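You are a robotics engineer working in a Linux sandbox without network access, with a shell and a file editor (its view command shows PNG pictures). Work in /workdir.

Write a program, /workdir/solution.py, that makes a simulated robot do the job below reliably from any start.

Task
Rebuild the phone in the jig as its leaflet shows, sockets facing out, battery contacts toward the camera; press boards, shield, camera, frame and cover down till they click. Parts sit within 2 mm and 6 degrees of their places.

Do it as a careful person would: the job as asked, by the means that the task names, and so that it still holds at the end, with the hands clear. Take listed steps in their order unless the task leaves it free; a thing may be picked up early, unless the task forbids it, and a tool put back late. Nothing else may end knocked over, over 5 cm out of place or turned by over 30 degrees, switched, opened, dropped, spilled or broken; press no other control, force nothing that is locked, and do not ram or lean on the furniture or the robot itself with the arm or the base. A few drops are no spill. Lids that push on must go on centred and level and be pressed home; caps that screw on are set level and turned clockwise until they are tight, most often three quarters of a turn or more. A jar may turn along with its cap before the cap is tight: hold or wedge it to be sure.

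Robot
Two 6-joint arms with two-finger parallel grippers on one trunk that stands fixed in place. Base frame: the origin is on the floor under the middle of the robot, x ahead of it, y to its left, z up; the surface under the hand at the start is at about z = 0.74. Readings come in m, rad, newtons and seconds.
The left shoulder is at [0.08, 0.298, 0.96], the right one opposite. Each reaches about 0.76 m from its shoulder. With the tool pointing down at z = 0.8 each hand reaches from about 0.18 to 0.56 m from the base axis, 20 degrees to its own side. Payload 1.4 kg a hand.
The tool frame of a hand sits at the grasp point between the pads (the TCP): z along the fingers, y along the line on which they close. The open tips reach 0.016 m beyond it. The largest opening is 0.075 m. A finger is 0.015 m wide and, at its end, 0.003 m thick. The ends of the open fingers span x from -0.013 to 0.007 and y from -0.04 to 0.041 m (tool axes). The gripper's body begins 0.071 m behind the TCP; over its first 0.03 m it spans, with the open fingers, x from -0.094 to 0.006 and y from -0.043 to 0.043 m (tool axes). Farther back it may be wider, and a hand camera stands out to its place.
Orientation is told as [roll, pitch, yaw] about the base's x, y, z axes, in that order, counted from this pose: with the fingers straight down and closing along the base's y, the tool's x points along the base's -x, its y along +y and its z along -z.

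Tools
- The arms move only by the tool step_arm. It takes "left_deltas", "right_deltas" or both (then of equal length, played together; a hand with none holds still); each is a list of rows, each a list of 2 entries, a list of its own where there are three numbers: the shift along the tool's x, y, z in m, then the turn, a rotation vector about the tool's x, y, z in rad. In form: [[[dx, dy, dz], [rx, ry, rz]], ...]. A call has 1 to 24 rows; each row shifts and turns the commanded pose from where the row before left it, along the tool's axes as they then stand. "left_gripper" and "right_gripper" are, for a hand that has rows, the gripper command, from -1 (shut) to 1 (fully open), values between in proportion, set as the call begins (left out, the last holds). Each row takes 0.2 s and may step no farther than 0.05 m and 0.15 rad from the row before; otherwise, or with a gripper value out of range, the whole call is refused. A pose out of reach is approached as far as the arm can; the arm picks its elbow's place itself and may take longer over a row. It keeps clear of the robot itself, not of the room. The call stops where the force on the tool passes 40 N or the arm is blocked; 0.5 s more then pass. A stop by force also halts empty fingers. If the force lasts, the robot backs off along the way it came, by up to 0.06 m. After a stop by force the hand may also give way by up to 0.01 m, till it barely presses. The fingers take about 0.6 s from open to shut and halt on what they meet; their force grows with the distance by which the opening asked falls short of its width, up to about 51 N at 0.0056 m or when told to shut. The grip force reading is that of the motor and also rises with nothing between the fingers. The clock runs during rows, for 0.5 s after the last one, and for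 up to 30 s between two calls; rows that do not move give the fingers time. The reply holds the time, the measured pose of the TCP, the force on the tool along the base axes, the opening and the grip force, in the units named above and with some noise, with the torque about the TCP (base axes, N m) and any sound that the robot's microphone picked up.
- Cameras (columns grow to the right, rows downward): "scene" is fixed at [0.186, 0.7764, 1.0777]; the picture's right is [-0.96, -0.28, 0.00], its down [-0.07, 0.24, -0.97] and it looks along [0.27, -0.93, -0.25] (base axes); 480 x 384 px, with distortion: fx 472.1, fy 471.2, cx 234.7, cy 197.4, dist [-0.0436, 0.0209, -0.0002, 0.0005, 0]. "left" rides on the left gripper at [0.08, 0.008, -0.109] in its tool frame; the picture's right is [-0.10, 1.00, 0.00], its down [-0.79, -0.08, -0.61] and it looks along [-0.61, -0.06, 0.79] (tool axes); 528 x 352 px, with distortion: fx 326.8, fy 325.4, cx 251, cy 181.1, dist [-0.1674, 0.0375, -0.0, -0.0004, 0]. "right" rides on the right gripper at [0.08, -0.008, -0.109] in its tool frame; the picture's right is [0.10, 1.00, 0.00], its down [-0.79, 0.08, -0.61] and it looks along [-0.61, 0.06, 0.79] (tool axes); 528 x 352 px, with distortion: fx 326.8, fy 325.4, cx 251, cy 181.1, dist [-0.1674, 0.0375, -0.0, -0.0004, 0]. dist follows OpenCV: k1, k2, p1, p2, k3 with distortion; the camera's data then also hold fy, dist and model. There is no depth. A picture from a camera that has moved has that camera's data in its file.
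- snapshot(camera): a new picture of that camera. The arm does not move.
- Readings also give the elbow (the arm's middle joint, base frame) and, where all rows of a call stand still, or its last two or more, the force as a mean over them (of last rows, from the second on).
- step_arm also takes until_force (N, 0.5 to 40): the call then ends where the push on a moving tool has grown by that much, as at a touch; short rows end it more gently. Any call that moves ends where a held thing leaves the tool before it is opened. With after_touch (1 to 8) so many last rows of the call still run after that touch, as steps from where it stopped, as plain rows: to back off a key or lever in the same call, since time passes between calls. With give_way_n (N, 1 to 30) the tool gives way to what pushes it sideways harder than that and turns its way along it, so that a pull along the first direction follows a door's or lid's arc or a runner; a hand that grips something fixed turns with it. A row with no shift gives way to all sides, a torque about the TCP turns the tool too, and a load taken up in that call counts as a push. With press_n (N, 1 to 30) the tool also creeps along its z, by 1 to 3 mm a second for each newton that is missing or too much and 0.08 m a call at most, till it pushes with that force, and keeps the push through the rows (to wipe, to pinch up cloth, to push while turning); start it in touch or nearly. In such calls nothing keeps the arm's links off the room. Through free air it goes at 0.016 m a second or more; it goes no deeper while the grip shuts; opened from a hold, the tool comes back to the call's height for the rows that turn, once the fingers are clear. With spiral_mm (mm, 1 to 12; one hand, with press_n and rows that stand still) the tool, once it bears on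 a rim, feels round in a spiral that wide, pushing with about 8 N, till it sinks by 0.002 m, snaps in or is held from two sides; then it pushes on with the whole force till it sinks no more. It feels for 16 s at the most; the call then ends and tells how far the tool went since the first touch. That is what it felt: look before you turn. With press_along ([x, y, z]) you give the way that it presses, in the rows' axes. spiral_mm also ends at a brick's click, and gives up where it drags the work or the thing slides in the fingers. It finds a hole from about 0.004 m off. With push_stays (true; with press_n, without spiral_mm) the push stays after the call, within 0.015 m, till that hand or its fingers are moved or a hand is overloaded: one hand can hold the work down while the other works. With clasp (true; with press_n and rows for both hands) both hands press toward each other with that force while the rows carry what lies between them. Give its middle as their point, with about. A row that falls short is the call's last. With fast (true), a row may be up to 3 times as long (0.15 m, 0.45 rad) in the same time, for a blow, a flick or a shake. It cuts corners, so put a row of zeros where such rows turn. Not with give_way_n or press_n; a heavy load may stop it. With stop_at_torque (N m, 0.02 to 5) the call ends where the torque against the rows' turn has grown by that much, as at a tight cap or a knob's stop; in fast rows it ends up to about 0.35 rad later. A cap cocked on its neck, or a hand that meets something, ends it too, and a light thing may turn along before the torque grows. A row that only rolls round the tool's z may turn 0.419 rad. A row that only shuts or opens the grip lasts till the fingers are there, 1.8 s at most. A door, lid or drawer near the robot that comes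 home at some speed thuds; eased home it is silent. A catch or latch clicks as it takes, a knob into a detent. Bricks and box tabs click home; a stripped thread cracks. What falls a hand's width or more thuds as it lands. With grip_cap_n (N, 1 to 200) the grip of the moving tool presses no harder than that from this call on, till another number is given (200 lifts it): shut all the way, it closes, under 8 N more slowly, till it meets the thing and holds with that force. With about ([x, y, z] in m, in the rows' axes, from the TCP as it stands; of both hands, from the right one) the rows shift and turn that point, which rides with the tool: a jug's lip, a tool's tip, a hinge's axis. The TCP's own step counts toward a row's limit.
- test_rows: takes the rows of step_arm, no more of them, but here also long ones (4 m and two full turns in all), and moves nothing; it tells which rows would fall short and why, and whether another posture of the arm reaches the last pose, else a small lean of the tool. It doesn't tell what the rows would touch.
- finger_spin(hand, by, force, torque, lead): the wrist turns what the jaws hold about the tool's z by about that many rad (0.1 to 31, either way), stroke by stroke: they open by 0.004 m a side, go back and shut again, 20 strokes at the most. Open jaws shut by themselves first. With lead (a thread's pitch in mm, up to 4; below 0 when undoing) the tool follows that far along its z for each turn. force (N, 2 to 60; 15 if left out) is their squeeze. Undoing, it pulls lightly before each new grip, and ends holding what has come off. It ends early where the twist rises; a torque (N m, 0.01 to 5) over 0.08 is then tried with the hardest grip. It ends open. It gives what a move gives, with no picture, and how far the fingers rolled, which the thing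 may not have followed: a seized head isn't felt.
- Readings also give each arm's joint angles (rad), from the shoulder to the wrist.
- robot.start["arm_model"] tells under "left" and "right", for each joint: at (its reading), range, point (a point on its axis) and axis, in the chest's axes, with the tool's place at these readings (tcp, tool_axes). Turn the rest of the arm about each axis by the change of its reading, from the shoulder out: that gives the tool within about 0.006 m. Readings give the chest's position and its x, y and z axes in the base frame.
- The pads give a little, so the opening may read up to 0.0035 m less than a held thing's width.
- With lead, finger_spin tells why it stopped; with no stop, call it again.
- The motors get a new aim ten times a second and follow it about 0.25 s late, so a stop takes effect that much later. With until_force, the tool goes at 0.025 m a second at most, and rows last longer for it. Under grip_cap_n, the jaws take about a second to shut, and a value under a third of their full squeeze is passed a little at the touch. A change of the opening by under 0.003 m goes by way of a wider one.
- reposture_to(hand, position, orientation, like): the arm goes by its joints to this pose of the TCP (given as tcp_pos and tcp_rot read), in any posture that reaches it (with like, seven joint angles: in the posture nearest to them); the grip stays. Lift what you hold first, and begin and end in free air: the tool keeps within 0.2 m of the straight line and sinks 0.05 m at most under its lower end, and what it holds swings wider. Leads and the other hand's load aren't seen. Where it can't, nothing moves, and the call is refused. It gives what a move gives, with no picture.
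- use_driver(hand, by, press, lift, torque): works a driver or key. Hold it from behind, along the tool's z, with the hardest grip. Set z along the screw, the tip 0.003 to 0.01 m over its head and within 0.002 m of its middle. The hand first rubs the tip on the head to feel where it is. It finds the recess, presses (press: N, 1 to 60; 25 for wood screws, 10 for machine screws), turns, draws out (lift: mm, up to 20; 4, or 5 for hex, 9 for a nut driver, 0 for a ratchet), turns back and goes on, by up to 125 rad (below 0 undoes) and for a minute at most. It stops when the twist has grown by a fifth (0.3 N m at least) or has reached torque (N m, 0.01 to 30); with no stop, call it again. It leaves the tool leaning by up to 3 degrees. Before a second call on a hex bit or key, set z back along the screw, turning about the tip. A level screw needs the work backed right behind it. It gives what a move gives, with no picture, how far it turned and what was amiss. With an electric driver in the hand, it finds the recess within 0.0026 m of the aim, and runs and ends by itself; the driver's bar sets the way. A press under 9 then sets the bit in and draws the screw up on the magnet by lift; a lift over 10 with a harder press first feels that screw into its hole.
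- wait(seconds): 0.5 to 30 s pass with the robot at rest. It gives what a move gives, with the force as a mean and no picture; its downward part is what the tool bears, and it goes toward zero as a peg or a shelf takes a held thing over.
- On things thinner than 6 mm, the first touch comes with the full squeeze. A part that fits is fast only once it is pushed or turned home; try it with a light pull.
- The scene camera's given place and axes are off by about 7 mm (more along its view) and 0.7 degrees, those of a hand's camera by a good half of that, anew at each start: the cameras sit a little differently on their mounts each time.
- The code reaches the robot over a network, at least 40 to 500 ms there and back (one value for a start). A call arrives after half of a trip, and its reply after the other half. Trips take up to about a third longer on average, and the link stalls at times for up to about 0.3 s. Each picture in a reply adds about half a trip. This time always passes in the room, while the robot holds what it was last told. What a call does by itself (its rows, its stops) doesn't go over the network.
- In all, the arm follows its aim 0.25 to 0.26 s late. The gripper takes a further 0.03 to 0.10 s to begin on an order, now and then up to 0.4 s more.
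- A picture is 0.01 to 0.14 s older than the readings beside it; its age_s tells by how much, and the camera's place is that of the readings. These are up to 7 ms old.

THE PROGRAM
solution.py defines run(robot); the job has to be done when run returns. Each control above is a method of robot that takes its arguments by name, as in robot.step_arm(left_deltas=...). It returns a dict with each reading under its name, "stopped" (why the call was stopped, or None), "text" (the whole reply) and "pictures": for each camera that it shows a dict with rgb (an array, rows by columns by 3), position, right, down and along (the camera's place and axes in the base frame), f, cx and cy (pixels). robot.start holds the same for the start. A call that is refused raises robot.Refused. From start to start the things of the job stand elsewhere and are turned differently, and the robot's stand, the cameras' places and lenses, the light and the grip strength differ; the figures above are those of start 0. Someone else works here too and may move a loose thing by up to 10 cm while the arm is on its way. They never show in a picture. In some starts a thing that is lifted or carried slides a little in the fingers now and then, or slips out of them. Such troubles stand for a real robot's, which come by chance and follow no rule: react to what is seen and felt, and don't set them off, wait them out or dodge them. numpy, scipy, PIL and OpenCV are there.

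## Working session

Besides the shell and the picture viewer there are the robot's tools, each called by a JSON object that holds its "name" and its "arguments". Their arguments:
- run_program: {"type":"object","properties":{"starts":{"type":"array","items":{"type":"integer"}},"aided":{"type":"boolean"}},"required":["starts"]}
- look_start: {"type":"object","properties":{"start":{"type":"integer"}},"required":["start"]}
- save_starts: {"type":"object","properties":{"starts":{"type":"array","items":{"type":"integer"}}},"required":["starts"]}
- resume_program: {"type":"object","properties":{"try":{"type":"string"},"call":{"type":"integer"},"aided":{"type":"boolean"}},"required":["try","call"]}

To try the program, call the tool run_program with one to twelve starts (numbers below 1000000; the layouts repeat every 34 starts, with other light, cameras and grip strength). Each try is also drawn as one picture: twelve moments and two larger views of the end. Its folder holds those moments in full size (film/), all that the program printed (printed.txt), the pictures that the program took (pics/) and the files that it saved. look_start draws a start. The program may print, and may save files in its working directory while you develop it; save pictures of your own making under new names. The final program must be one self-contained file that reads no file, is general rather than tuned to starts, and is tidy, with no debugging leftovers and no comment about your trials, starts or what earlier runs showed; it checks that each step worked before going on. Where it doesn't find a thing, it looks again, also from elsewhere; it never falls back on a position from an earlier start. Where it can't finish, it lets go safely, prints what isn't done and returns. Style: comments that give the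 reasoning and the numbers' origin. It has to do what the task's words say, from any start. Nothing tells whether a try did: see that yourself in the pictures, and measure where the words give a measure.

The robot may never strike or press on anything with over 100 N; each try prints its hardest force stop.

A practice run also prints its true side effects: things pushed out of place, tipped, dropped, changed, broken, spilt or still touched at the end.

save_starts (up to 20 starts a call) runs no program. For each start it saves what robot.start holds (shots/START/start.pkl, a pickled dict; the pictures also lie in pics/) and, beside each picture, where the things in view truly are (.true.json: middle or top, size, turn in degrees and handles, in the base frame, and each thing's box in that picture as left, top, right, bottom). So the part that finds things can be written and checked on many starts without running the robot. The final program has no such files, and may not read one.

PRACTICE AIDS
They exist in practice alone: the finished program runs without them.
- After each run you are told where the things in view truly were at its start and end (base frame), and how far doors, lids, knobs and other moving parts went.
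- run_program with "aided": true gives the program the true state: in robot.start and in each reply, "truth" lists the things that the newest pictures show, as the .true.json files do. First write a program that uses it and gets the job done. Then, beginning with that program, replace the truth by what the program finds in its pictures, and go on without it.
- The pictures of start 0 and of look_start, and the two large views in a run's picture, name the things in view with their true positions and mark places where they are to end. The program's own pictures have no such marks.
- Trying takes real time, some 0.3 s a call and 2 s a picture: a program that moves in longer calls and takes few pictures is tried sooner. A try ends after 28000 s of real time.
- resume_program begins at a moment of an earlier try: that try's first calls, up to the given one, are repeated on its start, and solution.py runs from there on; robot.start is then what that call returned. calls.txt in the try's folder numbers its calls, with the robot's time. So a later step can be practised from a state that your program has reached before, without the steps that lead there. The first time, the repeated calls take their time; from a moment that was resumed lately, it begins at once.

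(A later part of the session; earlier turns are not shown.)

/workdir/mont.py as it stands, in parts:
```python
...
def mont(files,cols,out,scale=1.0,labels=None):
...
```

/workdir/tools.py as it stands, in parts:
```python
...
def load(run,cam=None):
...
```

View /workdir/v/a.png

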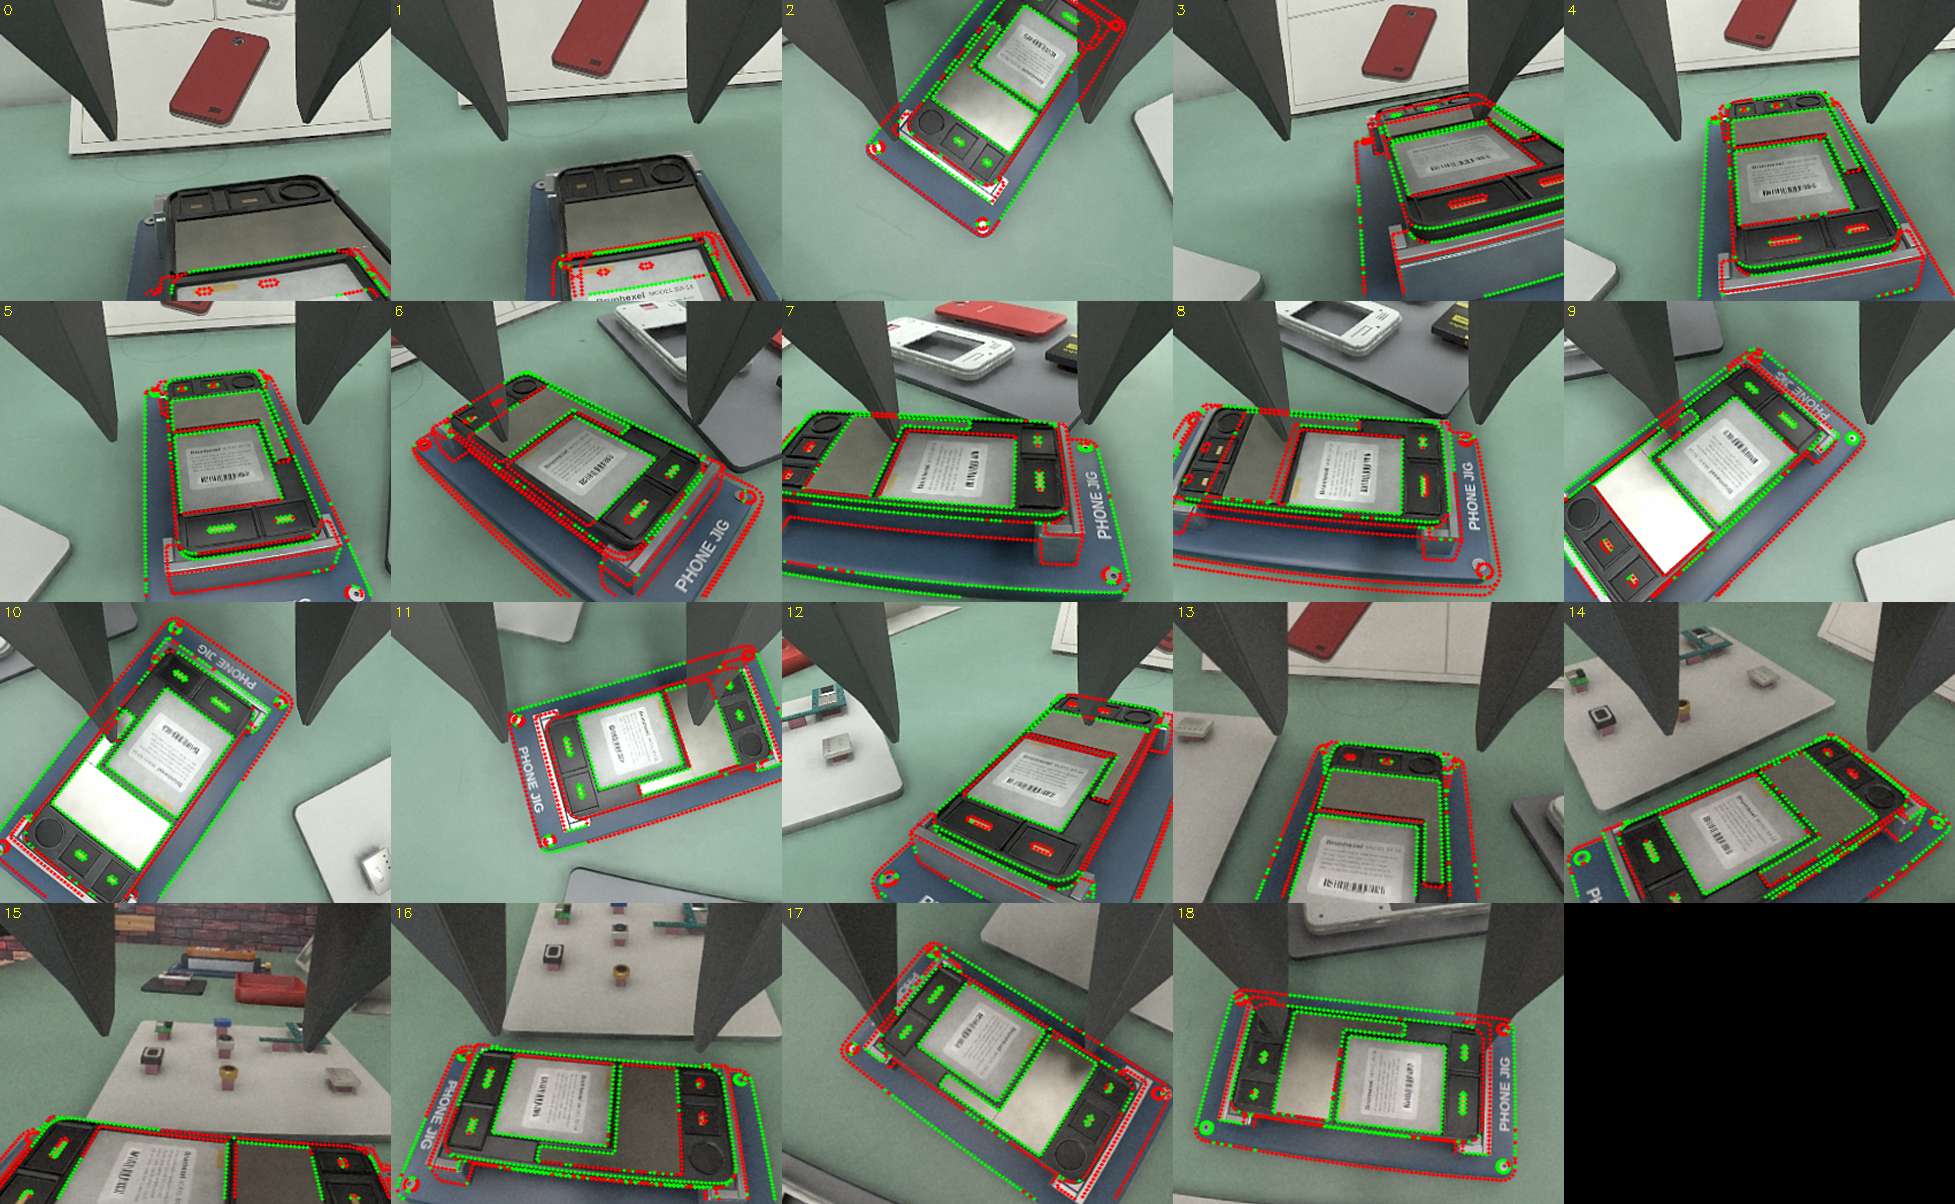

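```bash
cd /workdir; ls; ls runs; wc -l *.py; cat vis.py
```

```text
__pycache__
dev.py
jigviews.pkl
kin.py
models.py
mont.py
pics
runs
shots
solution.py
start0
t1.py
t2.py
t3.py
t4.py
t5.py
t6.py
t7.py
tab.py
tools.py
v
vis.py
002_start1
004_start0
005_start0
006_start0
007_start28
007_start30
008_start0
008_start5
   50 dev.py
   31 kin.py
   20 models.py
   14 mont.py
   21 solution.py
   13 t1.py
   14 t2.py
    9 t3.py
   27 t4.py
   14 t5.py
    7 t6.py
   14 t7.py
   13 tab.py
   83 tools.py
  230 vis.py
  560 total
import cv2
import numpy as np
from scipy.ndimage import gaussian_filter1d
from scipy.spatial import ConvexHull
from scipy.spatial.transform import Rotation


def turn(vector):
    return Rotation.from_rotvec(vector).as_matrix()


def turn_vector(matrix):
    return Rotation.from_matrix(matrix[:3, :3]).as_rotvec()


def pose(position=(0, 0, 0), axes=None, yaw=0.0):
    matrix = np.eye(4)
    matrix[:3, :3] = turn([0, 0, np.radians(yaw)]) if axes is None else axes
    matrix[:3, 3] = position
    return matrix


def inverse(matrix):
    return np.linalg.inv(matrix)


def apply(matrix, points):
    return np.asarray(points, float) @ matrix[:3, :3].T + matrix[:3, 3]


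def from_twist(twist):
    return pose(twist[:3], turn(twist[3:]))


def to_twist(matrix):
    return np.r_[matrix[:3, 3], turn_vector(matrix)]


def yaw_of(matrix):
    return np.degrees(np.arctan2(matrix[1, 0], matrix[0, 0]))


class Solid:
    """A convex body: the planes that bound it, its edges and its colours."""

    def __init__(self, low, high, top, side=None, plain=False):
        low, high = np.asarray(low, float), np.asarray(high, float)
        self.corners = np.vstack([low, high])
        planes = ConvexHull(self.corners).equations
        self.planes = planes[np.unique(planes.round(4), axis=0, return_index=True)[1]]
        self.edges = np.concatenate([np.stack([high, np.roll(high, -1, 0)], 1),
                                     np.stack([low, np.roll(low, -1, 0)], 1),
                                     np.stack([low, high], 1)])
        self.top = np.array(top, float)
        self.side = 0.7 * self.top if side is None else np.array(side, float)
        self.plain = plain
        self.flat = high[0, 2] - low[0, 2] < 0.1
        if self.flat:
            self.edges = self.edges[:len(high)]


def block(left, right, near, far, low, high, radius, top, side=None):
    """An upright block with rounded corners; a print on a face where low == high."""
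    radius = min(radius, (right - left) / 2 - 0.01, (far - near) / 2 - 0.01)
    steps = 0 if radius <= 0 else 2 if radius < 2 else 4
    outline = []
    for quarter, (x, y) in enumerate([(right - radius, far - radius), (left + radius, far - radius),
                                      (left + radius, near + radius), (right - radius, near + radius)]):
        # The polygon is widened so that it strays equally in and out of the arc.
        angles = (quarter + (np.arange(steps + 1) / steps if steps else np.array([0.5]))) * np.pi / 2
        outline += [(x + radius * np.cos(a), y + radius * np.sin(a)) for a in angles]
    outline = np.array(outline)
    ones = np.ones((len(outline), 1))
    return Solid(np.hstack([outline, low * ones]), np.hstack([outline, max(high, low + 0.02) * ones]), top, side)


class Picture:
    """A picture, addressed in the pixels of an ideal pinhole camera centred on its axis."""

    def __init__(self, data):
        self.rgb = np.asarray(data["rgb"], np.float32)
        self.f = data["f"]
        self.scale = np.array([data["f"], data.get("fy", data["f"])])
        self.centre = np.array([data["cx"], data["cy"]])
        self.dist = data.get("dist", np.zeros(5))
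        axes = np.array([data["right"], data["down"], data["along"]]).T
        self.pose = pose(1000 * np.array(data["position"]), Rotation.from_matrix(axes).as_matrix())

    def pixels(self, uv):
        k1, k2, p1, p2, k3 = self.dist
        x, y = uv[..., 0] / self.f, uv[..., 1] / self.f
        r2 = np.minimum(x * x + y * y, 2.0)
        radial = 1 + r2 * (k1 + r2 * (k2 + r2 * k3))
        bent = np.stack([x * radial + 2 * p1 * x * y + p2 * (r2 + 2 * x * x),
                         y * radial + 2 * p2 * x * y + p1 * (r2 + 2 * y * y)], -1)
        return bent * self.scale + self.centre

    def inside(self, uv, margin=2):
        xy = self.pixels(uv)
        return ((xy >= margin) & (xy <= np.array(self.rgb.shape[1::-1]) - 1 - margin)).all(-1)

    def project(self, points):
        return self.f * points[..., :2] / np.maximum(points[..., 2:], 1.0)

    def sample(self, uv):
        xy = self.pixels(uv).astype(np.float32)
        return cv2.remap(self.rgb, xy, None, cv2.INTER_CUBIC, borderMode=cv2.BORDER_REPLICATE)


class Body:
    """A shape at a pose. A held body rides with the camera, any other stands in the room."""

    def __init__(self, name, solids, at=None):
        self.name, self.solids = name, solids
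        self.pose = np.eye(4) if at is None else at
        self.edges = np.concatenate([s.edges for s in solids])
        self.owner = np.concatenate([np.full(len(s.edges), i) for i, s in enumerate(solids)])


def cast(picture, placed, uv):
    """Depth and colour of what each ray meets first; placed holds (body, its pose in the camera)."""
    shape = uv.shape[:-1]
    uv = uv.reshape(-1, 2)
    rays = np.c_[uv / picture.f, np.ones(len(uv))]
    depth = np.full(len(uv), np.inf)
    colour = np.tile(np.array(MAT, float), (len(uv), 1))
    u, v = np.ascontiguousarray(uv.T)
    for body, at in placed:
        for solid in body.solids:
            corners = apply(at, solid.corners)
            if corners[:, 2].max() < 5:
                continue
            box = picture.project(corners)
            low, high = box.min(0), box.max(0)
            near = np.flatnonzero((u >= low[0]) & (u <= high[0]) & (v >= low[1]) & (v <= high[1]))
            if not len(near):
                continue
            normals = solid.planes[:, :3] @ at[:3, :3].T
            outside = solid.planes[:, 3] - normals @ at[:3, 3]
            front = outside > 0
            if not front.any():
                continue
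            # In terms of 1 / depth, a ray enters at the least value of the faces turned to the camera.
            inverse_depth = (normals / -outside[:, None]) @ rays[near].T
            face = inverse_depth[front].argmin(0)
            enter = inverse_depth[front].min(0)
            hit = (enter > inverse_depth[~front].max(0)) & (enter * np.minimum(depth[near], 1e6) > 1)
            depth[near[hit]] = 1 / enter[hit]
            upward = solid.planes[front, 2][face[hit]] > 0.7
            colour[near[hit]] = np.where(upward[:, None], solid.top, solid.side)
    return depth.reshape(shape), colour.reshape(shape + (3,))


MAT = (108, 138, 115)
STEP = 0.5          # px between the samples of a profile across an edge
HALF = 6            # samples to either side of the edge that make up its expected profile


class Edges:
    """Points on the visible edges of bodies, with how well the picture shows each edge nearby."""

    def __init__(self, picture, placed, traced, reach, spacing=4.0):
        rows = []
        for index in traced:
            body, at = placed[index]
            ends = apply(at, body.edges)
            edge = np.flatnonzero(ends[:, :, 2].max(1) > 20)
            ends = ends[edge]
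            # Edges that pass behind the camera are cut 15 mm in front of it.
            rise = ends[:, 1, 2] - ends[:, 0, 2]
            cut = np.clip((15 - ends[:, :, 2]), 0, None) / np.maximum(np.abs(rise), 1e-9)[:, None]
            span = np.c_[cut[:, 0], 1 - cut[:, 1]]
            ends = ends[:, :1] + span[..., None] * (ends[:, 1:] - ends[:, :1])
            flat = picture.project(ends)
            line = flat[:, 1] - flat[:, 0]
            length = np.linalg.norm(line, axis=1)
            count = np.where(length < 0.8, 0, np.maximum(1, np.round(length / spacing))).astype(int)
            which = np.repeat(np.arange(len(edge)), count)
            share = (np.arange(len(which)) - np.repeat(np.cumsum(count) - count, count) + 0.5) / count[which]
            along = share * ends[which, 0, 2] / (share * ends[which, 0, 2] + (1 - share) * ends[which, 1, 2])
            rows.append(np.c_[ends[which, 0] + along[:, None] * (ends[which, 1] - ends[which, 0]),
                              line[which] / length[which, None],
                              np.minimum(1, length[which] / count[which] / spacing),
                              np.full(len(which), index), edge[which],
                              span[which, 0] + along * (span[which, 1] - span[which, 0])])
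        rows = np.vstack(rows)
        rows = rows[picture.inside(picture.project(rows[:, :3]), 4)]
        uv, normal = picture.project(rows[:, :3]), rows[:, [4, 3]] * [1, -1]
        depth, colour = cast(picture, placed, uv[:, None] + np.array([-0.05, 0.05])[:, None] * normal[:, None])
        seen = (depth.min(1) > rows[:, 2] - 0.3) & (np.abs(colour[:, 0] - colour[:, 1]).max(1) > 12)
        rows, uv, normal = rows[seen], uv[seen], normal[seen]
        self.points, self.normal, self.uv = rows[:, :3], normal, uv
        self.weight, self.body = rows[:, 5], rows[:, 6].astype(int)
        self.edge, self.along = rows[:, 7].astype(int), rows[:, 8]
        self.shifts = np.arange(-round(reach / STEP), round(reach / STEP) + 1) * STEP
        if not len(rows):
            self.match = self.gain = np.zeros((0, len(self.shifts)))
            return

        # The expected change of colour across the edge, neighbouring edges included.
        offsets = (np.arange(-HALF - 1, HALF + 1) + 0.5) * STEP
        expected = cast(picture, placed, uv[:, None] + offsets[:, None] * normal[:, None])[1]
        window = np.exp(-0.5 * (np.arange(-HALF, HALF + 1) * STEP / 2.0) ** 2)[:, None]
        expected = gaussian_filter1d(np.diff(expected, axis=1), 0.9 / STEP, axis=1, mode="constant")
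        size = np.sqrt((window * expected ** 2).sum((1, 2))) + 1e-3

        # The change found in the picture, averaged along the edge against the grain.
        far = HALF + len(self.shifts) // 2
        across = uv[:, None] + ((np.arange(-far - 1, far + 1) + 0.5) * STEP)[:, None] * normal[:, None]
        found = sum(picture.sample(across + side * rows[:, None, 3:5]) for side in (-1.3, 0, 1.3)) / 3
        found = gaussian_filter1d(np.diff(found, axis=1), 0.5 / STEP, axis=1)
        found = np.lib.stride_tricks.sliding_window_view(found, 2 * HALF + 1, axis=1)
        response = np.einsum("nsck,nkc->ns", found, window * expected) / size[:, None]
        energy = np.sqrt(np.einsum("nsck,k->ns", found ** 2, window[:, 0]))
        self.size = size
        self.response = response
        self.match = response / (energy + 1.0)
        self.gain = response / size[:, None]

    def peaks(self, count=3):
        """The best few places of each edge along its normal (px), and their worth (0 to 1)."""
        r = self.response
        middle = r[:, 1:-1]
        worth = (np.clip((self.match[:, 1:-1] - 0.45) / 0.35, 0, 1) * np.clip((self.gain[:, 1:-1] - 0.15) / 0.35, 0, 1)
                 * np.clip(4 / np.maximum(self.gain[:, 1:-1], 1e-3) - 0.5, 0.3, 1) * np.clip(middle / 10, 0, 1))
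        worth *= (middle > r[:, :-2]) & (middle >= r[:, 2:])
        place = self.shifts[1:-1] + STEP * 0.5 * (r[:, 2:] - r[:, :-2]) / np.maximum(2 * middle - r[:, 2:] - r[:, :-2], 1e-6)
        best = np.argsort(-worth, axis=1)[:, :count]
        worth = np.take_along_axis(worth, best, 1)
        return np.where(worth > 0, np.take_along_axis(place, best, 1), 0), worth
```

```bash
cd /workdir; cat kin.py dev.py tools.py models.py mont.py; cat t7.py
```

```text
import numpy as np, pickle
from scipy.spatial.transform import Rotation as Rot
R0=np.diag([-1.,1,-1])
def rv(v): return Rot.from_rotvec(v).as_matrix()
def ori(yaw,tilt): return rv([0,0,yaw])@rv([0,-tilt,0])@R0
class Kin:
    def __init__(s,st,h):
        m=st['arm_model'][h]; I=[0,1,3,4,5,6]
        s.q0=np.array(m['at'])[I]; s.rng=np.array(m['range'])[I]
        c=np.array(st['chest position'])
        s.pt=np.array(m['point'])[I]+c; s.ax=np.array(m['axis'])[I]; s.ax/=np.linalg.norm(s.ax,axis=1)[:,None]
        s.p0=np.array(m['tcp'])+c; s.R0=np.array(m['tool_axes']).T
    def fk(s,q,jac=False):
        R=np.eye(3);t=np.zeros(3);P=[];A=[]
        for i in range(6):
            P.append(R@s.pt[i]+t);A.append(R@s.ax[i])
            Ri=rv(s.ax[i]*(q[i]-s.q0[i])); t=R@(s.pt[i]-Ri@s.pt[i])+t; R=R@Ri
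        p=R@s.p0+t; Rt=R@s.R0
        if not jac: return p,Rt
        A=np.array(A);J=np.vstack([np.cross(A,p-np.array(P)).T,A.T])
        return p,Rt,J
    def ik(s,p,R,q=None):
        q=np.array(s.q0 if q is None else q,float)
        for i in range(60):
            pc,Rc,J=s.fk(q,True)
            e=np.r_[p-pc,0.2*Rot.from_matrix(R@Rc.T).as_rotvec()]
            J[3:]*=0.2
            if np.linalg.norm(e)<1e-5: break
            d=np.linalg.solve(J.T@J+1e-5*np.eye(6),J.T@e); d*=min(1,0.3/np.abs(d).max())
            q=np.clip(q+d,s.rng[:,0],s.rng[:,1])
        return q,np.linalg.norm(e)
import numpy as np, time, pickle
from kin import *
def rpy(r): return Rot.from_euler('xyz',r).as_matrix()@R0
def rvec(R): return Rot.from_matrix(R).as_rotvec()
class Log:
    def __init__(s,robot): s.robot=robot; s.items=[('start',{},robot.start)]; s.start=robot.start; s.Refused=robot.Refused
    def __getattr__(s,n):
        def f(**kw):
            r=getattr(s.robot,n)(**kw); s.items.append((n,kw,r)); return r
        return f
    def save(s): pickle.dump(s.items,open('log.pkl','wb'))
class Arm:
    def __init__(s,robot,h,st=None):
        s.robot=robot; s.h=h; s.k=Kin(st or robot.start,h); s.upd(robot.start); s.cp,s.cR=s.p.copy(),s.R.copy()
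        P=(st or robot.start)['pictures'][h]; s0=st or robot.start
        Rc=np.array([P['right'],P['down'],P['along']]).T; Rt=rpy(s0[h+'_tcp_rot'])
        s.camR=Rt.T@Rc; s.camp=Rt.T@(P['position']-np.array(s0[h+'_tcp_pos']))
    def upd(s,r):
        s.r=r; s.p=np.array(r[s.h+'_tcp_pos']); s.R=rpy(r[s.h+'_tcp_rot']); s.q=np.array(r[s.h+'_joint angles'])[[0,1,3,4,5,6]]
    def path(s,poses,**kw):
        rows=[]
        for p,R in poses:
            rows.append([[float(x) for x in s.cR.T@(p-s.cp)],[float(x) for x in rvec(s.cR.T@R)]]); s.cp,s.cR=np.array(p),R
        for i in range(0,len(rows),24):
            r=s.robot.step_arm(**{s.h+'_deltas':rows[i:i+24]},**kw); s.upd(r)
        return r
    def line(s,p,R,step=0.04):
        p=np.array(p); v=rvec(s.cR.T@R)
        n=int(max(1,np.ceil(np.linalg.norm(p-s.cp)/step),np.ceil(np.linalg.norm(v)/0.14)))
        return [(s.cp+(p-s.cp)*i/n,s.cR@rv(v*i/n)) for i in range(1,n+1)]
    def go(s,p,R,step=0.04,quiet=False,**kw):
        r=s.path(s.line(p,R,step),**kw)
        if not quiet: print('go',s.h,np.round(p,4),'err',np.round((s.p-p)*1000,1),np.round(np.degrees(rvec(s.R@R.T)),2),r['stopped'],r[s.h+'_force'],r['t'],s.extra())
        return r
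    def extra(s): return [l for l in s.r['text'].split('\n') if not l.startswith(('t:','left_','right_','chest','left joints','right joints'))]
    def goq(s,p,R,zmin=0.8):
        q1,e=s.k.ik(np.array(p),R); q0,_=s.k.ik(s.cp,s.cR,s.q)
        if e>5e-4 or q1[2]<0.45: print('unreachable',p,e,q1); return None
        for n in range(1,80):
            P=[s.k.fk(q0+(q1-q0)*i/n) for i in range(n+1)]
            if all(np.linalg.norm(a[0]-b[0])<0.04 and np.linalg.norm(rvec(a[1].T@b[1]))<0.135 for a,b in zip(P,P[1:])): break
        P=[(a+[0,0,max(0,min(zmin,p[2])-a[2])],ortho(b)) for a,b in P[1:]]
        r=s.path(P)
        print('goq',s.h,np.round(p,4),'err',np.round((s.p-p)*1000,1),np.round(np.degrees(rvec(s.R@R.T)),2),r['stopped'],r[s.h+'_force'],r['t'],s.extra())
        return r
    def view_pose(s,target,yaw,tilt,dist,v=-0.2,u=0):
        R=ori(np.radians(yaw),np.radians(tilt)); d=np.array([u,v,1.]); d/=np.linalg.norm(d)
        return np.array(target)-dist*(R@s.camR@d)-R@s.camp,R
    def snap(s): return s.robot.snapshot(camera=s.h)
def ortho(R): return Rot.from_matrix(R).as_matrix()
import pickle,glob,json
from vis import *
from mont import mont
def load(run,cam=None):
    it=pickle.load(open(f'runs/{run}/log.pkl','rb')); out=[]; last=it[0][2]
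    for n,kw,r in it:
        if 'left_tcp_pos' in r: last=r
        if n=='snapshot':
            for c,p in r['pictures'].items():
                if cam in (None,c):
                    P=Picture(p); P.cam=c; P.reading=last; P.truth={t['name']:t for t in r.get('truth',[])}; P.run=run; out.append(P)
    return out
def truth_pose(t,z=None):
    c=np.array(t['centre'])*1000
    return pose([c[0],c[1],t['foot_top_z'][0]*1000 if z is None else z],yaw=t['yaw'])
def ortho(P,Tco,x0,x1,y0,y1,z,res=8,grid=5):
    xs=np.arange(x0,x1,1/res); ys=np.arange(y1,y0,-1/res)
    X,Y=np.meshgrid(xs,ys); pts=np.stack([X,Y,np.full_like(X,z)],-1)
    uv=P.project(apply(Tco,pts)); im=P.sample(uv); im[~P.inside(uv)]=0
    im=np.clip(im,0,255)
    im=(255*(im/255)**0.7).astype(np.uint8)[...,::-1].copy()
    if grid:
        for x in np.arange(np.ceil(x0/grid)*grid,x1,grid):
            u=int(round((x-x0)*res))
            for y in np.arange(np.ceil(y0/grid)*grid,y1,grid):
                v=int(round((y1-y)*res)); cv2.drawMarker(im,(u,v),(0,0,255),0,5,1)
            if x%(2*grid)==0: cv2.putText(im,f'{x:.0f}',(u-8,im.shape[0]-4),0,0.45,(255,0,255),1)
        for y in np.arange(np.ceil(y0/grid/2)*2*grid,y1,2*grid):
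            cv2.putText(im,f'{y:.0f}',(2,int(round((y1-y)*res))+4),0,0.45,(255,0,255),1)
    return im

def build(name,rows): return Body(name,[block(*r) for r in rows])
def overlay(P,placed,E=None,scale=2,res=None):
    im=np.clip(P.rgb,0,255); im=(255*(im/255)**0.8).astype(np.uint8)[...,::-1]
    im=cv2.resize(im,None,fx=scale,fy=scale,interpolation=cv2.INTER_CUBIC)
    if E is None: E=Edges(P,placed,range(len(placed)),3)
    if len(E.uv):
      pl,w=E.peaks()
      for uv,n,p,ww in zip(E.uv,E.normal,pl,w):
        k=np.argmax(ww*np.exp(-p**2/2)); good=ww[k]>0.2 and abs(p[k])<1
        a=(P.pixels(uv)+0.5)*scale-0.5
        cv2.circle(im,tuple((a*16).astype(int)),16,(0,255,0) if good else (0,0,255),-1,cv2.LINE_AA,4)
    return cv2.rotate(im,cv2.ROTATE_180)
def render(P,placed):
    h,w=P.rgb.shape[:2]; X,Y=np.meshgrid(np.arange(w),np.arange(h))
    K=np.array([[P.scale[0],0,P.centre[0]],[0,P.scale[1],P.centre[1]],[0,0,1]])
    uv=cv2.undistortPointsIter(np.stack([X,Y],-1).reshape(-1,1,2).astype(float),K,np.array(P.dist,float),None,None,(1,30,0)).reshape(h,w,2)*P.f
    return cast(P,placed,uv)
def jac(P,pts,normal):
    # d(normal . uv)/d(point in camera)
    z=pts[:,2]; g=np.c_[normal/z[:,None],-(normal*pts[:,:2]).sum(1)/z**2]*P.f
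    return g
def simple_fit(P,bodies,Tco,sig,reaches=(10,5,3),others=[]):
    """fit one common pose"""
    T0=Tco.copy()
    for R in reaches:
        placed=[(b,Tco@b.pose) for b in bodies]+others
        E=Edges(P,placed,range(len(bodies)),R)
        if len(E.uv)<5: return Tco,0
        pl,w=E.peaks(); w=w*E.weight[:,None]
        loc=apply(inverse(Tco),E.points)
        if R>4:
            g=np.arange(-R,R+1.); S=np.stack(np.meshgrid(g,g),-1).reshape(-1,2)
            d=E.normal@S.T
            sc=(w[:,:,None]*np.exp(-0.5*((pl[:,:,None]-d[:,None])/1.5)**2)).max(1).sum(0)
            s=S[sc.argmax()]; c=E.points.mean(0)
            Tco=pose(np.r_[s*c[2]/P.f,0])@Tco
        for s in ([3,2.5,2,1.5,1.2,1,1] if R>4 else [1.2,1,0.8,0.7,0.7]):
            pts=apply(Tco,loc); d=((P.project(pts)-E.uv)*E.normal).sum(1)
            r=pl-d[:,None]; ww=w/(1+(r/s)**2)**2; k=ww.argmax(1); I=np.arange(len(k)); r=r[I,k]; ww=ww[I,k]
            g=jac(P,pts,E.normal)@Tco[:3,:3]; J=np.c_[g,np.cross(loc,g)]
            e=to_twist(inverse(T0)@Tco); W=1/np.array(sig)**2
            x=np.linalg.solve(J.T@(J*ww[:,None])/s**2+np.diag(W),J.T@(ww*r)/s**2-W*e)
            Tco=Tco@from_twist(x)
    return Tco,(ww.sum()/E.weight.sum())
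def search(P,bodies,T,sig,span=30,step=12):
    best=[]
    for dx in np.arange(-span,span+1,step):
        for dy in np.arange(-span,span+1,step):
            T1=pose([dx,dy,0])@T
            best.append(simple_fit(P,bodies,T1,sig,(14,8,4))[::-1])
    s,T=max(best,key=lambda a:a[0])
    return simple_fit(P,bodies,T,sig,(8,5,3,3))
# rows: left,right,near,far,low,high,radius,top colour,side colour
BLACK=(38,38,36); BSIDE=(20,20,19); GOLD=(175,135,70); STEEL=(125,128,128); SSIDE=(85,95,100)
M={}
M['jig']=[
 [-42.5,42.5,-80,80,-24,-16,6,(50,72,105),(35,55,85)],
 *[[x-3,x+3,y-3,y+3,-16,-15.5,3,(120,122,122),None] for x in(-36,36) for y in(-74,74)],
 [-22,22,-52,52,-16,0,0,(60,75,95),(55,70,90)],
 [-32,32,-62,-50,-16,0,0,STEEL,SSIDE],
 [-32,32,50,62,-16,0,0,STEEL,SSIDE],
]
M['chassis']=[
 [-27.5,27.5,-57.5,57.5,0,4,7,BLACK,BSIDE],
 [-25.2,25,10.3,36.2,4,4,0,(100,100,85),None],
 [18.6,25,-18.9,10.3,4,4,0,(100,100,85),None],
 [-24.9,15.7,-39.1,7.3,4,4,0,(150,152,150),None],
 [-20.2,-16.2,45.4,47.8,4,4,0,GOLD,None],
 [-2.8,2.2,45.1,47.5,4,4,0,GOLD,None],
 [-15.5,-5.5,-49.4,-47.2,4,4,0,GOLD,None],
 [10.2,17.2,-49.4,-47.2,4,4,0,GOLD,None],
]
import sys,cv2,numpy as np
def mont(files,cols,out,scale=1.0,labels=None):
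    ims=[cv2.imread(f) if isinstance(f,str) else f for f in files]
    ims=[cv2.resize(i,None,fx=scale,fy=scale,interpolation=cv2.INTER_CUBIC if scale>1 else cv2.INTER_AREA) if scale!=1 else i for i in ims]
    h=max(i.shape[0] for i in ims); w=max(i.shape[1] for i in ims)
    rows=(len(ims)+cols-1)//cols
    M=np.zeros((rows*h,cols*w,3),np.uint8)
    for k,i in enumerate(ims):
        r,c=divmod(k,cols); M[r*h:r*h+i.shape[0],c*w:c*w+i.shape[1]]=i
        l=labels[k] if labels else (files[k].split('/')[-1] if isinstance(files[k],str) else str(k))
        cv2.putText(M,str(l),(c*w+3,r*h+14),0,0.45,(0,255,255),1)
    cv2.imwrite(out,M)
if __name__=='__main__':
    mont(sys.argv[4:],int(sys.argv[2]),sys.argv[1],float(sys.argv[3]))
from tools import *
from models import M
import time
Ps=load('005_start0')+load('007_start28')[-14:-8]
B=[build(n,M[n]) for n in ['chassis','jig']]
ims=[];out=[]
for i,P in enumerate(Ps):
    if 'stripped grey chassis' not in P.truth: continue
    T=inverse(P.pose)@truth_pose(P.truth['stripped grey chassis'])
    t=time.time(); T1,s=search(P,B[:1],T,[20,20,20,.07,.07,.07],span=24,step=12)
    print(i,round(s,2),end=" | ")
    ims.append(overlay(P,[(b,T1) for b in B],scale=1)); out.append((P,T1))
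pickle.dump(out,open('jigviews.pkl','wb'))
mont([i[90:,100:440] for i in ims],5,"v/a.png",1.15)
```

View /workdir/start0/pics/000_scene.png

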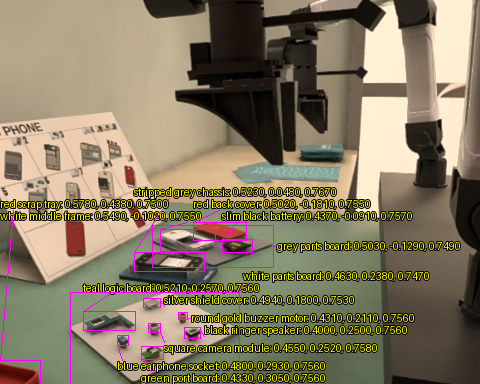

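```bash
cd /workdir; ls runs/005_start0 runs/005_start0/pics | head -60; ls start0/pics; cat shots/0/pics/000_scene.true.json | head -80; python -c "
from tools import *
Ps=load('005_start0')
mont([cv2.rotate(P.rgb.astype(np.uint8)[...,::-1],cv2.ROTATE_180) for P in Ps[:12]],3,'v/a.png',1.0)
"
```

```text
runs/005_start0:
calls.txt
film
film.png
log.pkl
pics
printed.txt
solution.py

runs/005_start0/pics:
000_left.json
000_left.png
000_right.json
000_right.png
000_scene.json
000_scene.png
053_left.json
053_left.png
056_left.json
056_left.png
059_left.json
059_left.png
062_left.json
062_left.png
064_left.json
064_left.png
066_left.json
066_left.png
068_left.json
068_left.png
071_left.json
071_left.png
073_left.json
073_left.png
076_left.json
076_left.png
078_left.json
078_left.png
082_left.json
082_left.png
084_left.json
084_left.png
000_left.json
000_left.png
000_right.json
000_right.png
000_scene.json
000_scene.png
{"time_s": 0.0, "things": [{"name": "blue earphone socket", "centre": [0.48, 0.293, 0.756], "size": [0.009, 0.014, 0.005], "yaw": -121.0, "tilt": 0, "foot_top_z": [0.754, 0.759], "box": [117, 335, 128, 345]}, {"name": "round gold buzzer motor", "centre": [0.431, 0.211, 0.756], "size": [0.011, 0.011, 0.005], "yaw": -121.0, "tilt": 0, "foot_top_z": [0.754, 0.759], "box": [178, 312, 187, 319]}, {"name": "black ringer speaker", "centre": [0.4, 0.25, 0.756], "size": [0.017, 0.012, 0.005], "yaw": -121.0, "tilt": 0, "foot_top_z": [0.754, 0.759], "box": [184, 327, 200, 338]}, {"name": "slim black battery", "centre": [0.437, -0.091, 0.757], "size": [0.04, 0.046, 0.006], "yaw": -30.0, "tilt": 0, "foot_top_z": [0.754, 0.76], "box": [222, 239, 252, 252]}, {"name": "teal logic board", "centre": [0.521, 0.257, 0.756], "size": [0.049, 0.054, 0.004], "yaw": -121.0, "tilt": 0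, "foot_top_z": [0.754, 0.758], "box": [83, 311, 135, 330]}, {"name": "silver shield cover", "centre": [0.494, 0.18, 0.753], "size": [0.02, 0.016, 0.003], "yaw": -121.0, "tilt": 0, "foot_top_z": [0.752, 0.755], "box": [143, 298, 160, 307]}, {"name": "square camera module", "centre": [0.455, 0.252, 0.758], "size": [0.012, 0.012, 0.008], "yaw": -121.0, "tilt": 0, "foot_top_z": [0.754, 0.762], "box": [148, 323, 160, 332]}, {"name": "green port board", "centre": [0.433, 0.305, 0.756], "size": [0.024, 0.012, 0.005], "yaw": -121.0, "tilt": 0, "foot_top_z": [0.754, 0.759], "box": [141, 346, 163, 359]}, {"name": "white middle frame", "centre": [0.549, -0.102, 0.755], "size": [0.059, 0.119, 0.008], "yaw": -120.0, "tilt": 0, "foot_top_z": [0.751, 0.759], "box": [160, 229, 215, 251]}, {"name": "red back cover", "centre": [0.502, -0.181, 0.755], "size": [0.059, 0.119, 0.005], "yaw": -120.0, "tilt": 0, "foot_top_z": [0.752, 0.757], "box": [193, 222, 246, 240]}, {"name": "white parts board", "centre": [0.463, 0.238, 0.747], "size": [0.17, 0.17, 0.014], "yaw": -121.0, "tilt": 0, "foot_top_z": [0.74, 0.754], "box": [70, 292, 239, 385]}, {"name": "cracked display", "centre": [0.453, 0.453, 0.756], "size": [0.034, 0.042, 0.004], "yaw": -90.0, "tilt": 0, "foot_top_z": [0.754, 0.758]}, {"name": "black spares board", "centre": [0.453, 0.453, 0.747], "size": [0.08, 0.08, 0.014], "yaw": -90.0, "tilt": 0, "foot_top_z": [0.74, 0.754]}, {"name": "grey parts board", "centre": [0.503, -0.129, 0.749], "size": [0.17, 0.2, 0.018], "yaw": -120.0, "tilt": 0, "foot_top_z": [0.74, 0.758], "box": [152, 225, 273, 267]}, {"name": "stripped grey chassis", "centre": [0.523, 0.048, 0.767], "size": [0.055, 0.115, 0.006], "yaw": -90.0, "tilt": 0, "foot_top_z": [0.764, 0.77], "box": [134, 252, 204, 271]}, {"name":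 "red scrap tray", "centre": [0.578, 0.438, 0.75], "size": [0.11, 0.09, 0.02], "yaw": -90.0, "tilt": 0, "foot_top_z": [0.74, 0.76], "box": [-14, 360, 40, 396]}]}
```

View /workdir/v/a.png

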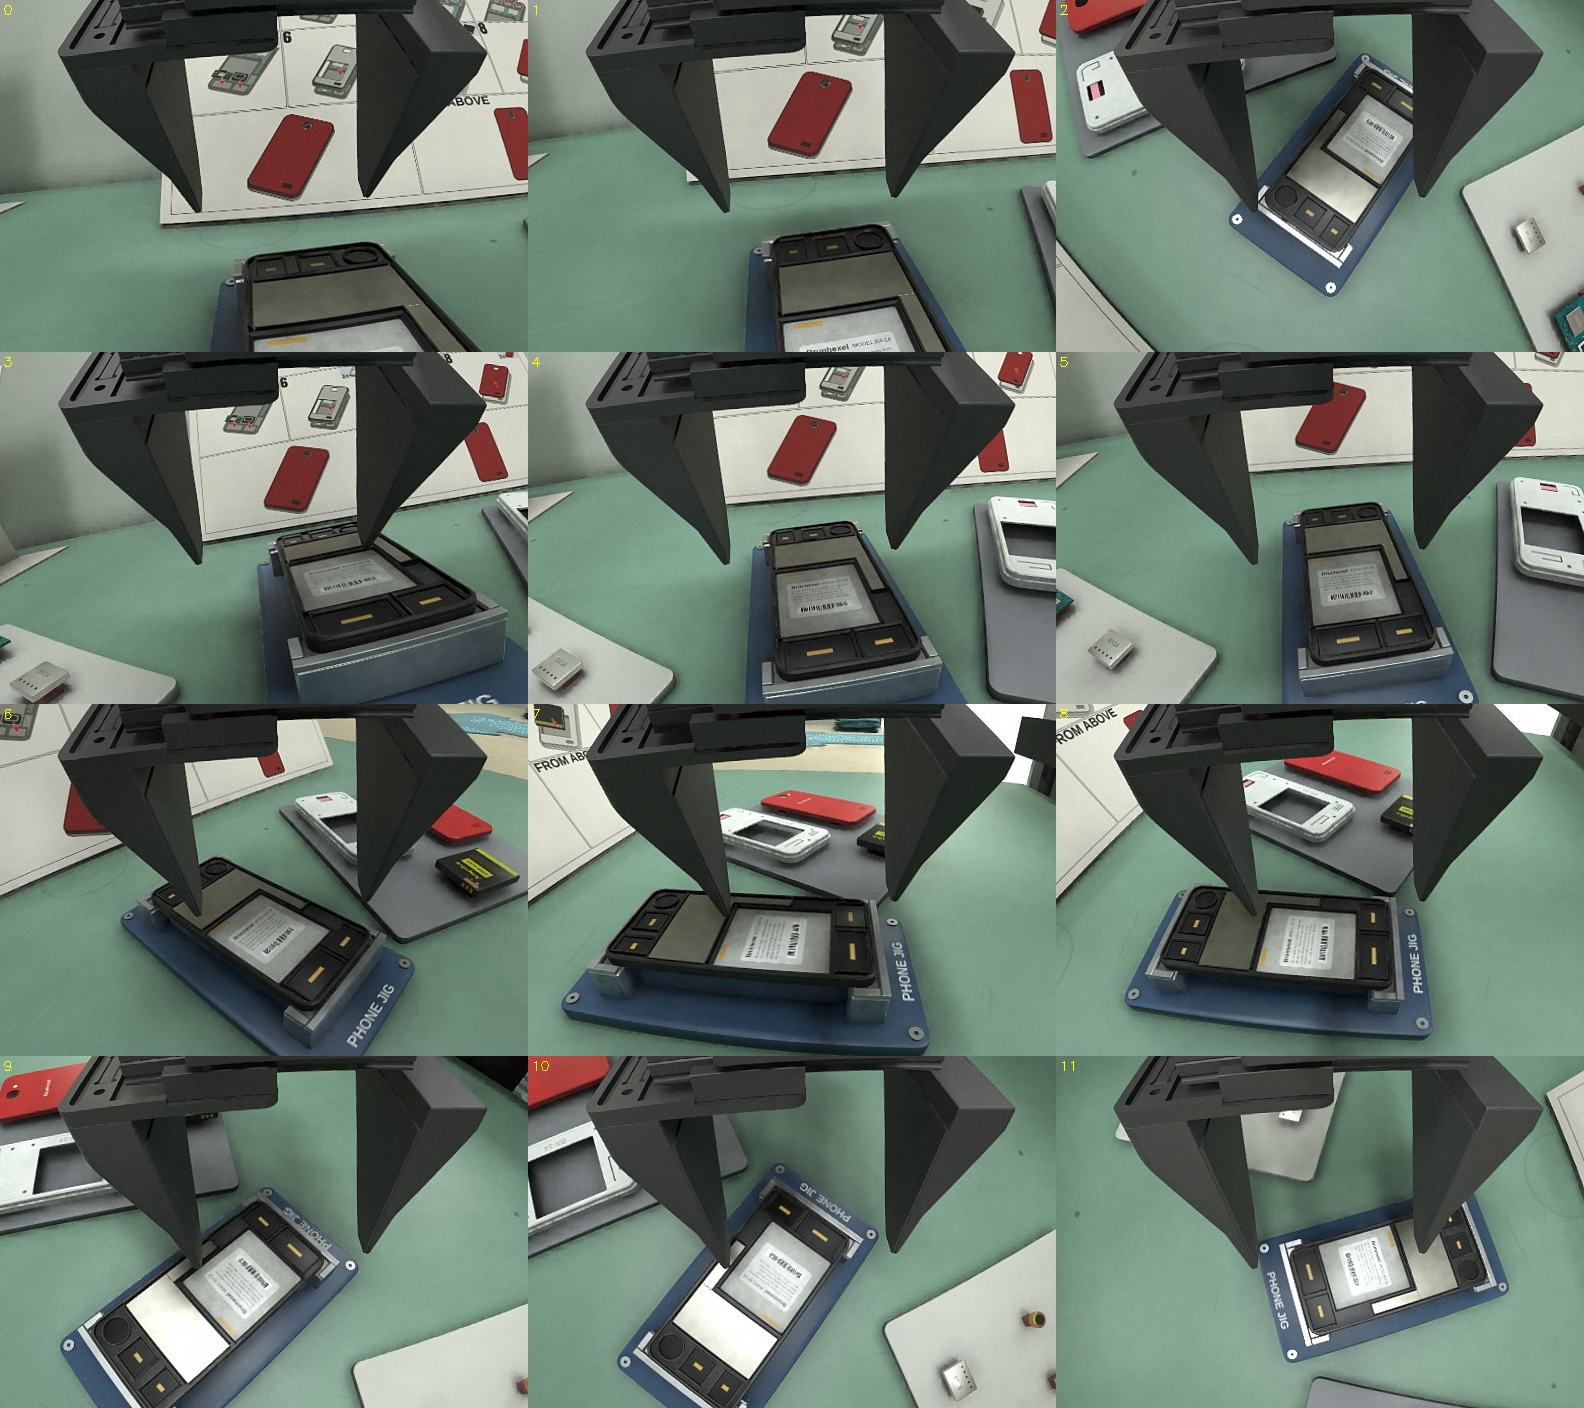

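```bash
cd /workdir; cat > t8.py <<'E'
from tools import *
Ps=load('007_start30')
for i,P in enumerate(Ps): print(i,P.cam,P.reading[P.cam+'_finger_gap'],end=' | ')
def g(P,gam=0.5): return cv2.rotate((255*(np.clip(P.rgb,0,255)/255)**gam).astype(np.uint8)[...,::-1],cv2.ROTATE_180)
mont([g(P) for P in Ps[-9:]],3,'v/a.png',1.0)
E
python t8.py
```

```text
0 right 0.075 | 1 right 0.075 | 2 right 0.075 | 3 right 0.075 | 4 right 0.075 | 5 right 0.075 | 6 right 0.075 | 7 right 0.075 | 8 right 0.075 | 9 right 0.075 | 10 right 0.075 | 11 right 0.075 | 12 right 0.075 | 13 right 0.075 | 14 right 0.075 | 15 right 0.075 | 16 right 0.075 | 17 right 0.075 | 18 right 0.075 | 19 right 0.075 | 20 right 0.075 | 21 right 0.075 | 22 right 0.075 | 23 right 0.075 | 24 right 0.075 | 25 right 0.075 | 26 right 0.0491 | 27 right 0.0189 | 28 right 0.0 | 29 right 0.0 | 30 right 0.0 | 31 right 0.0 | 32 right 0.0 | 
```

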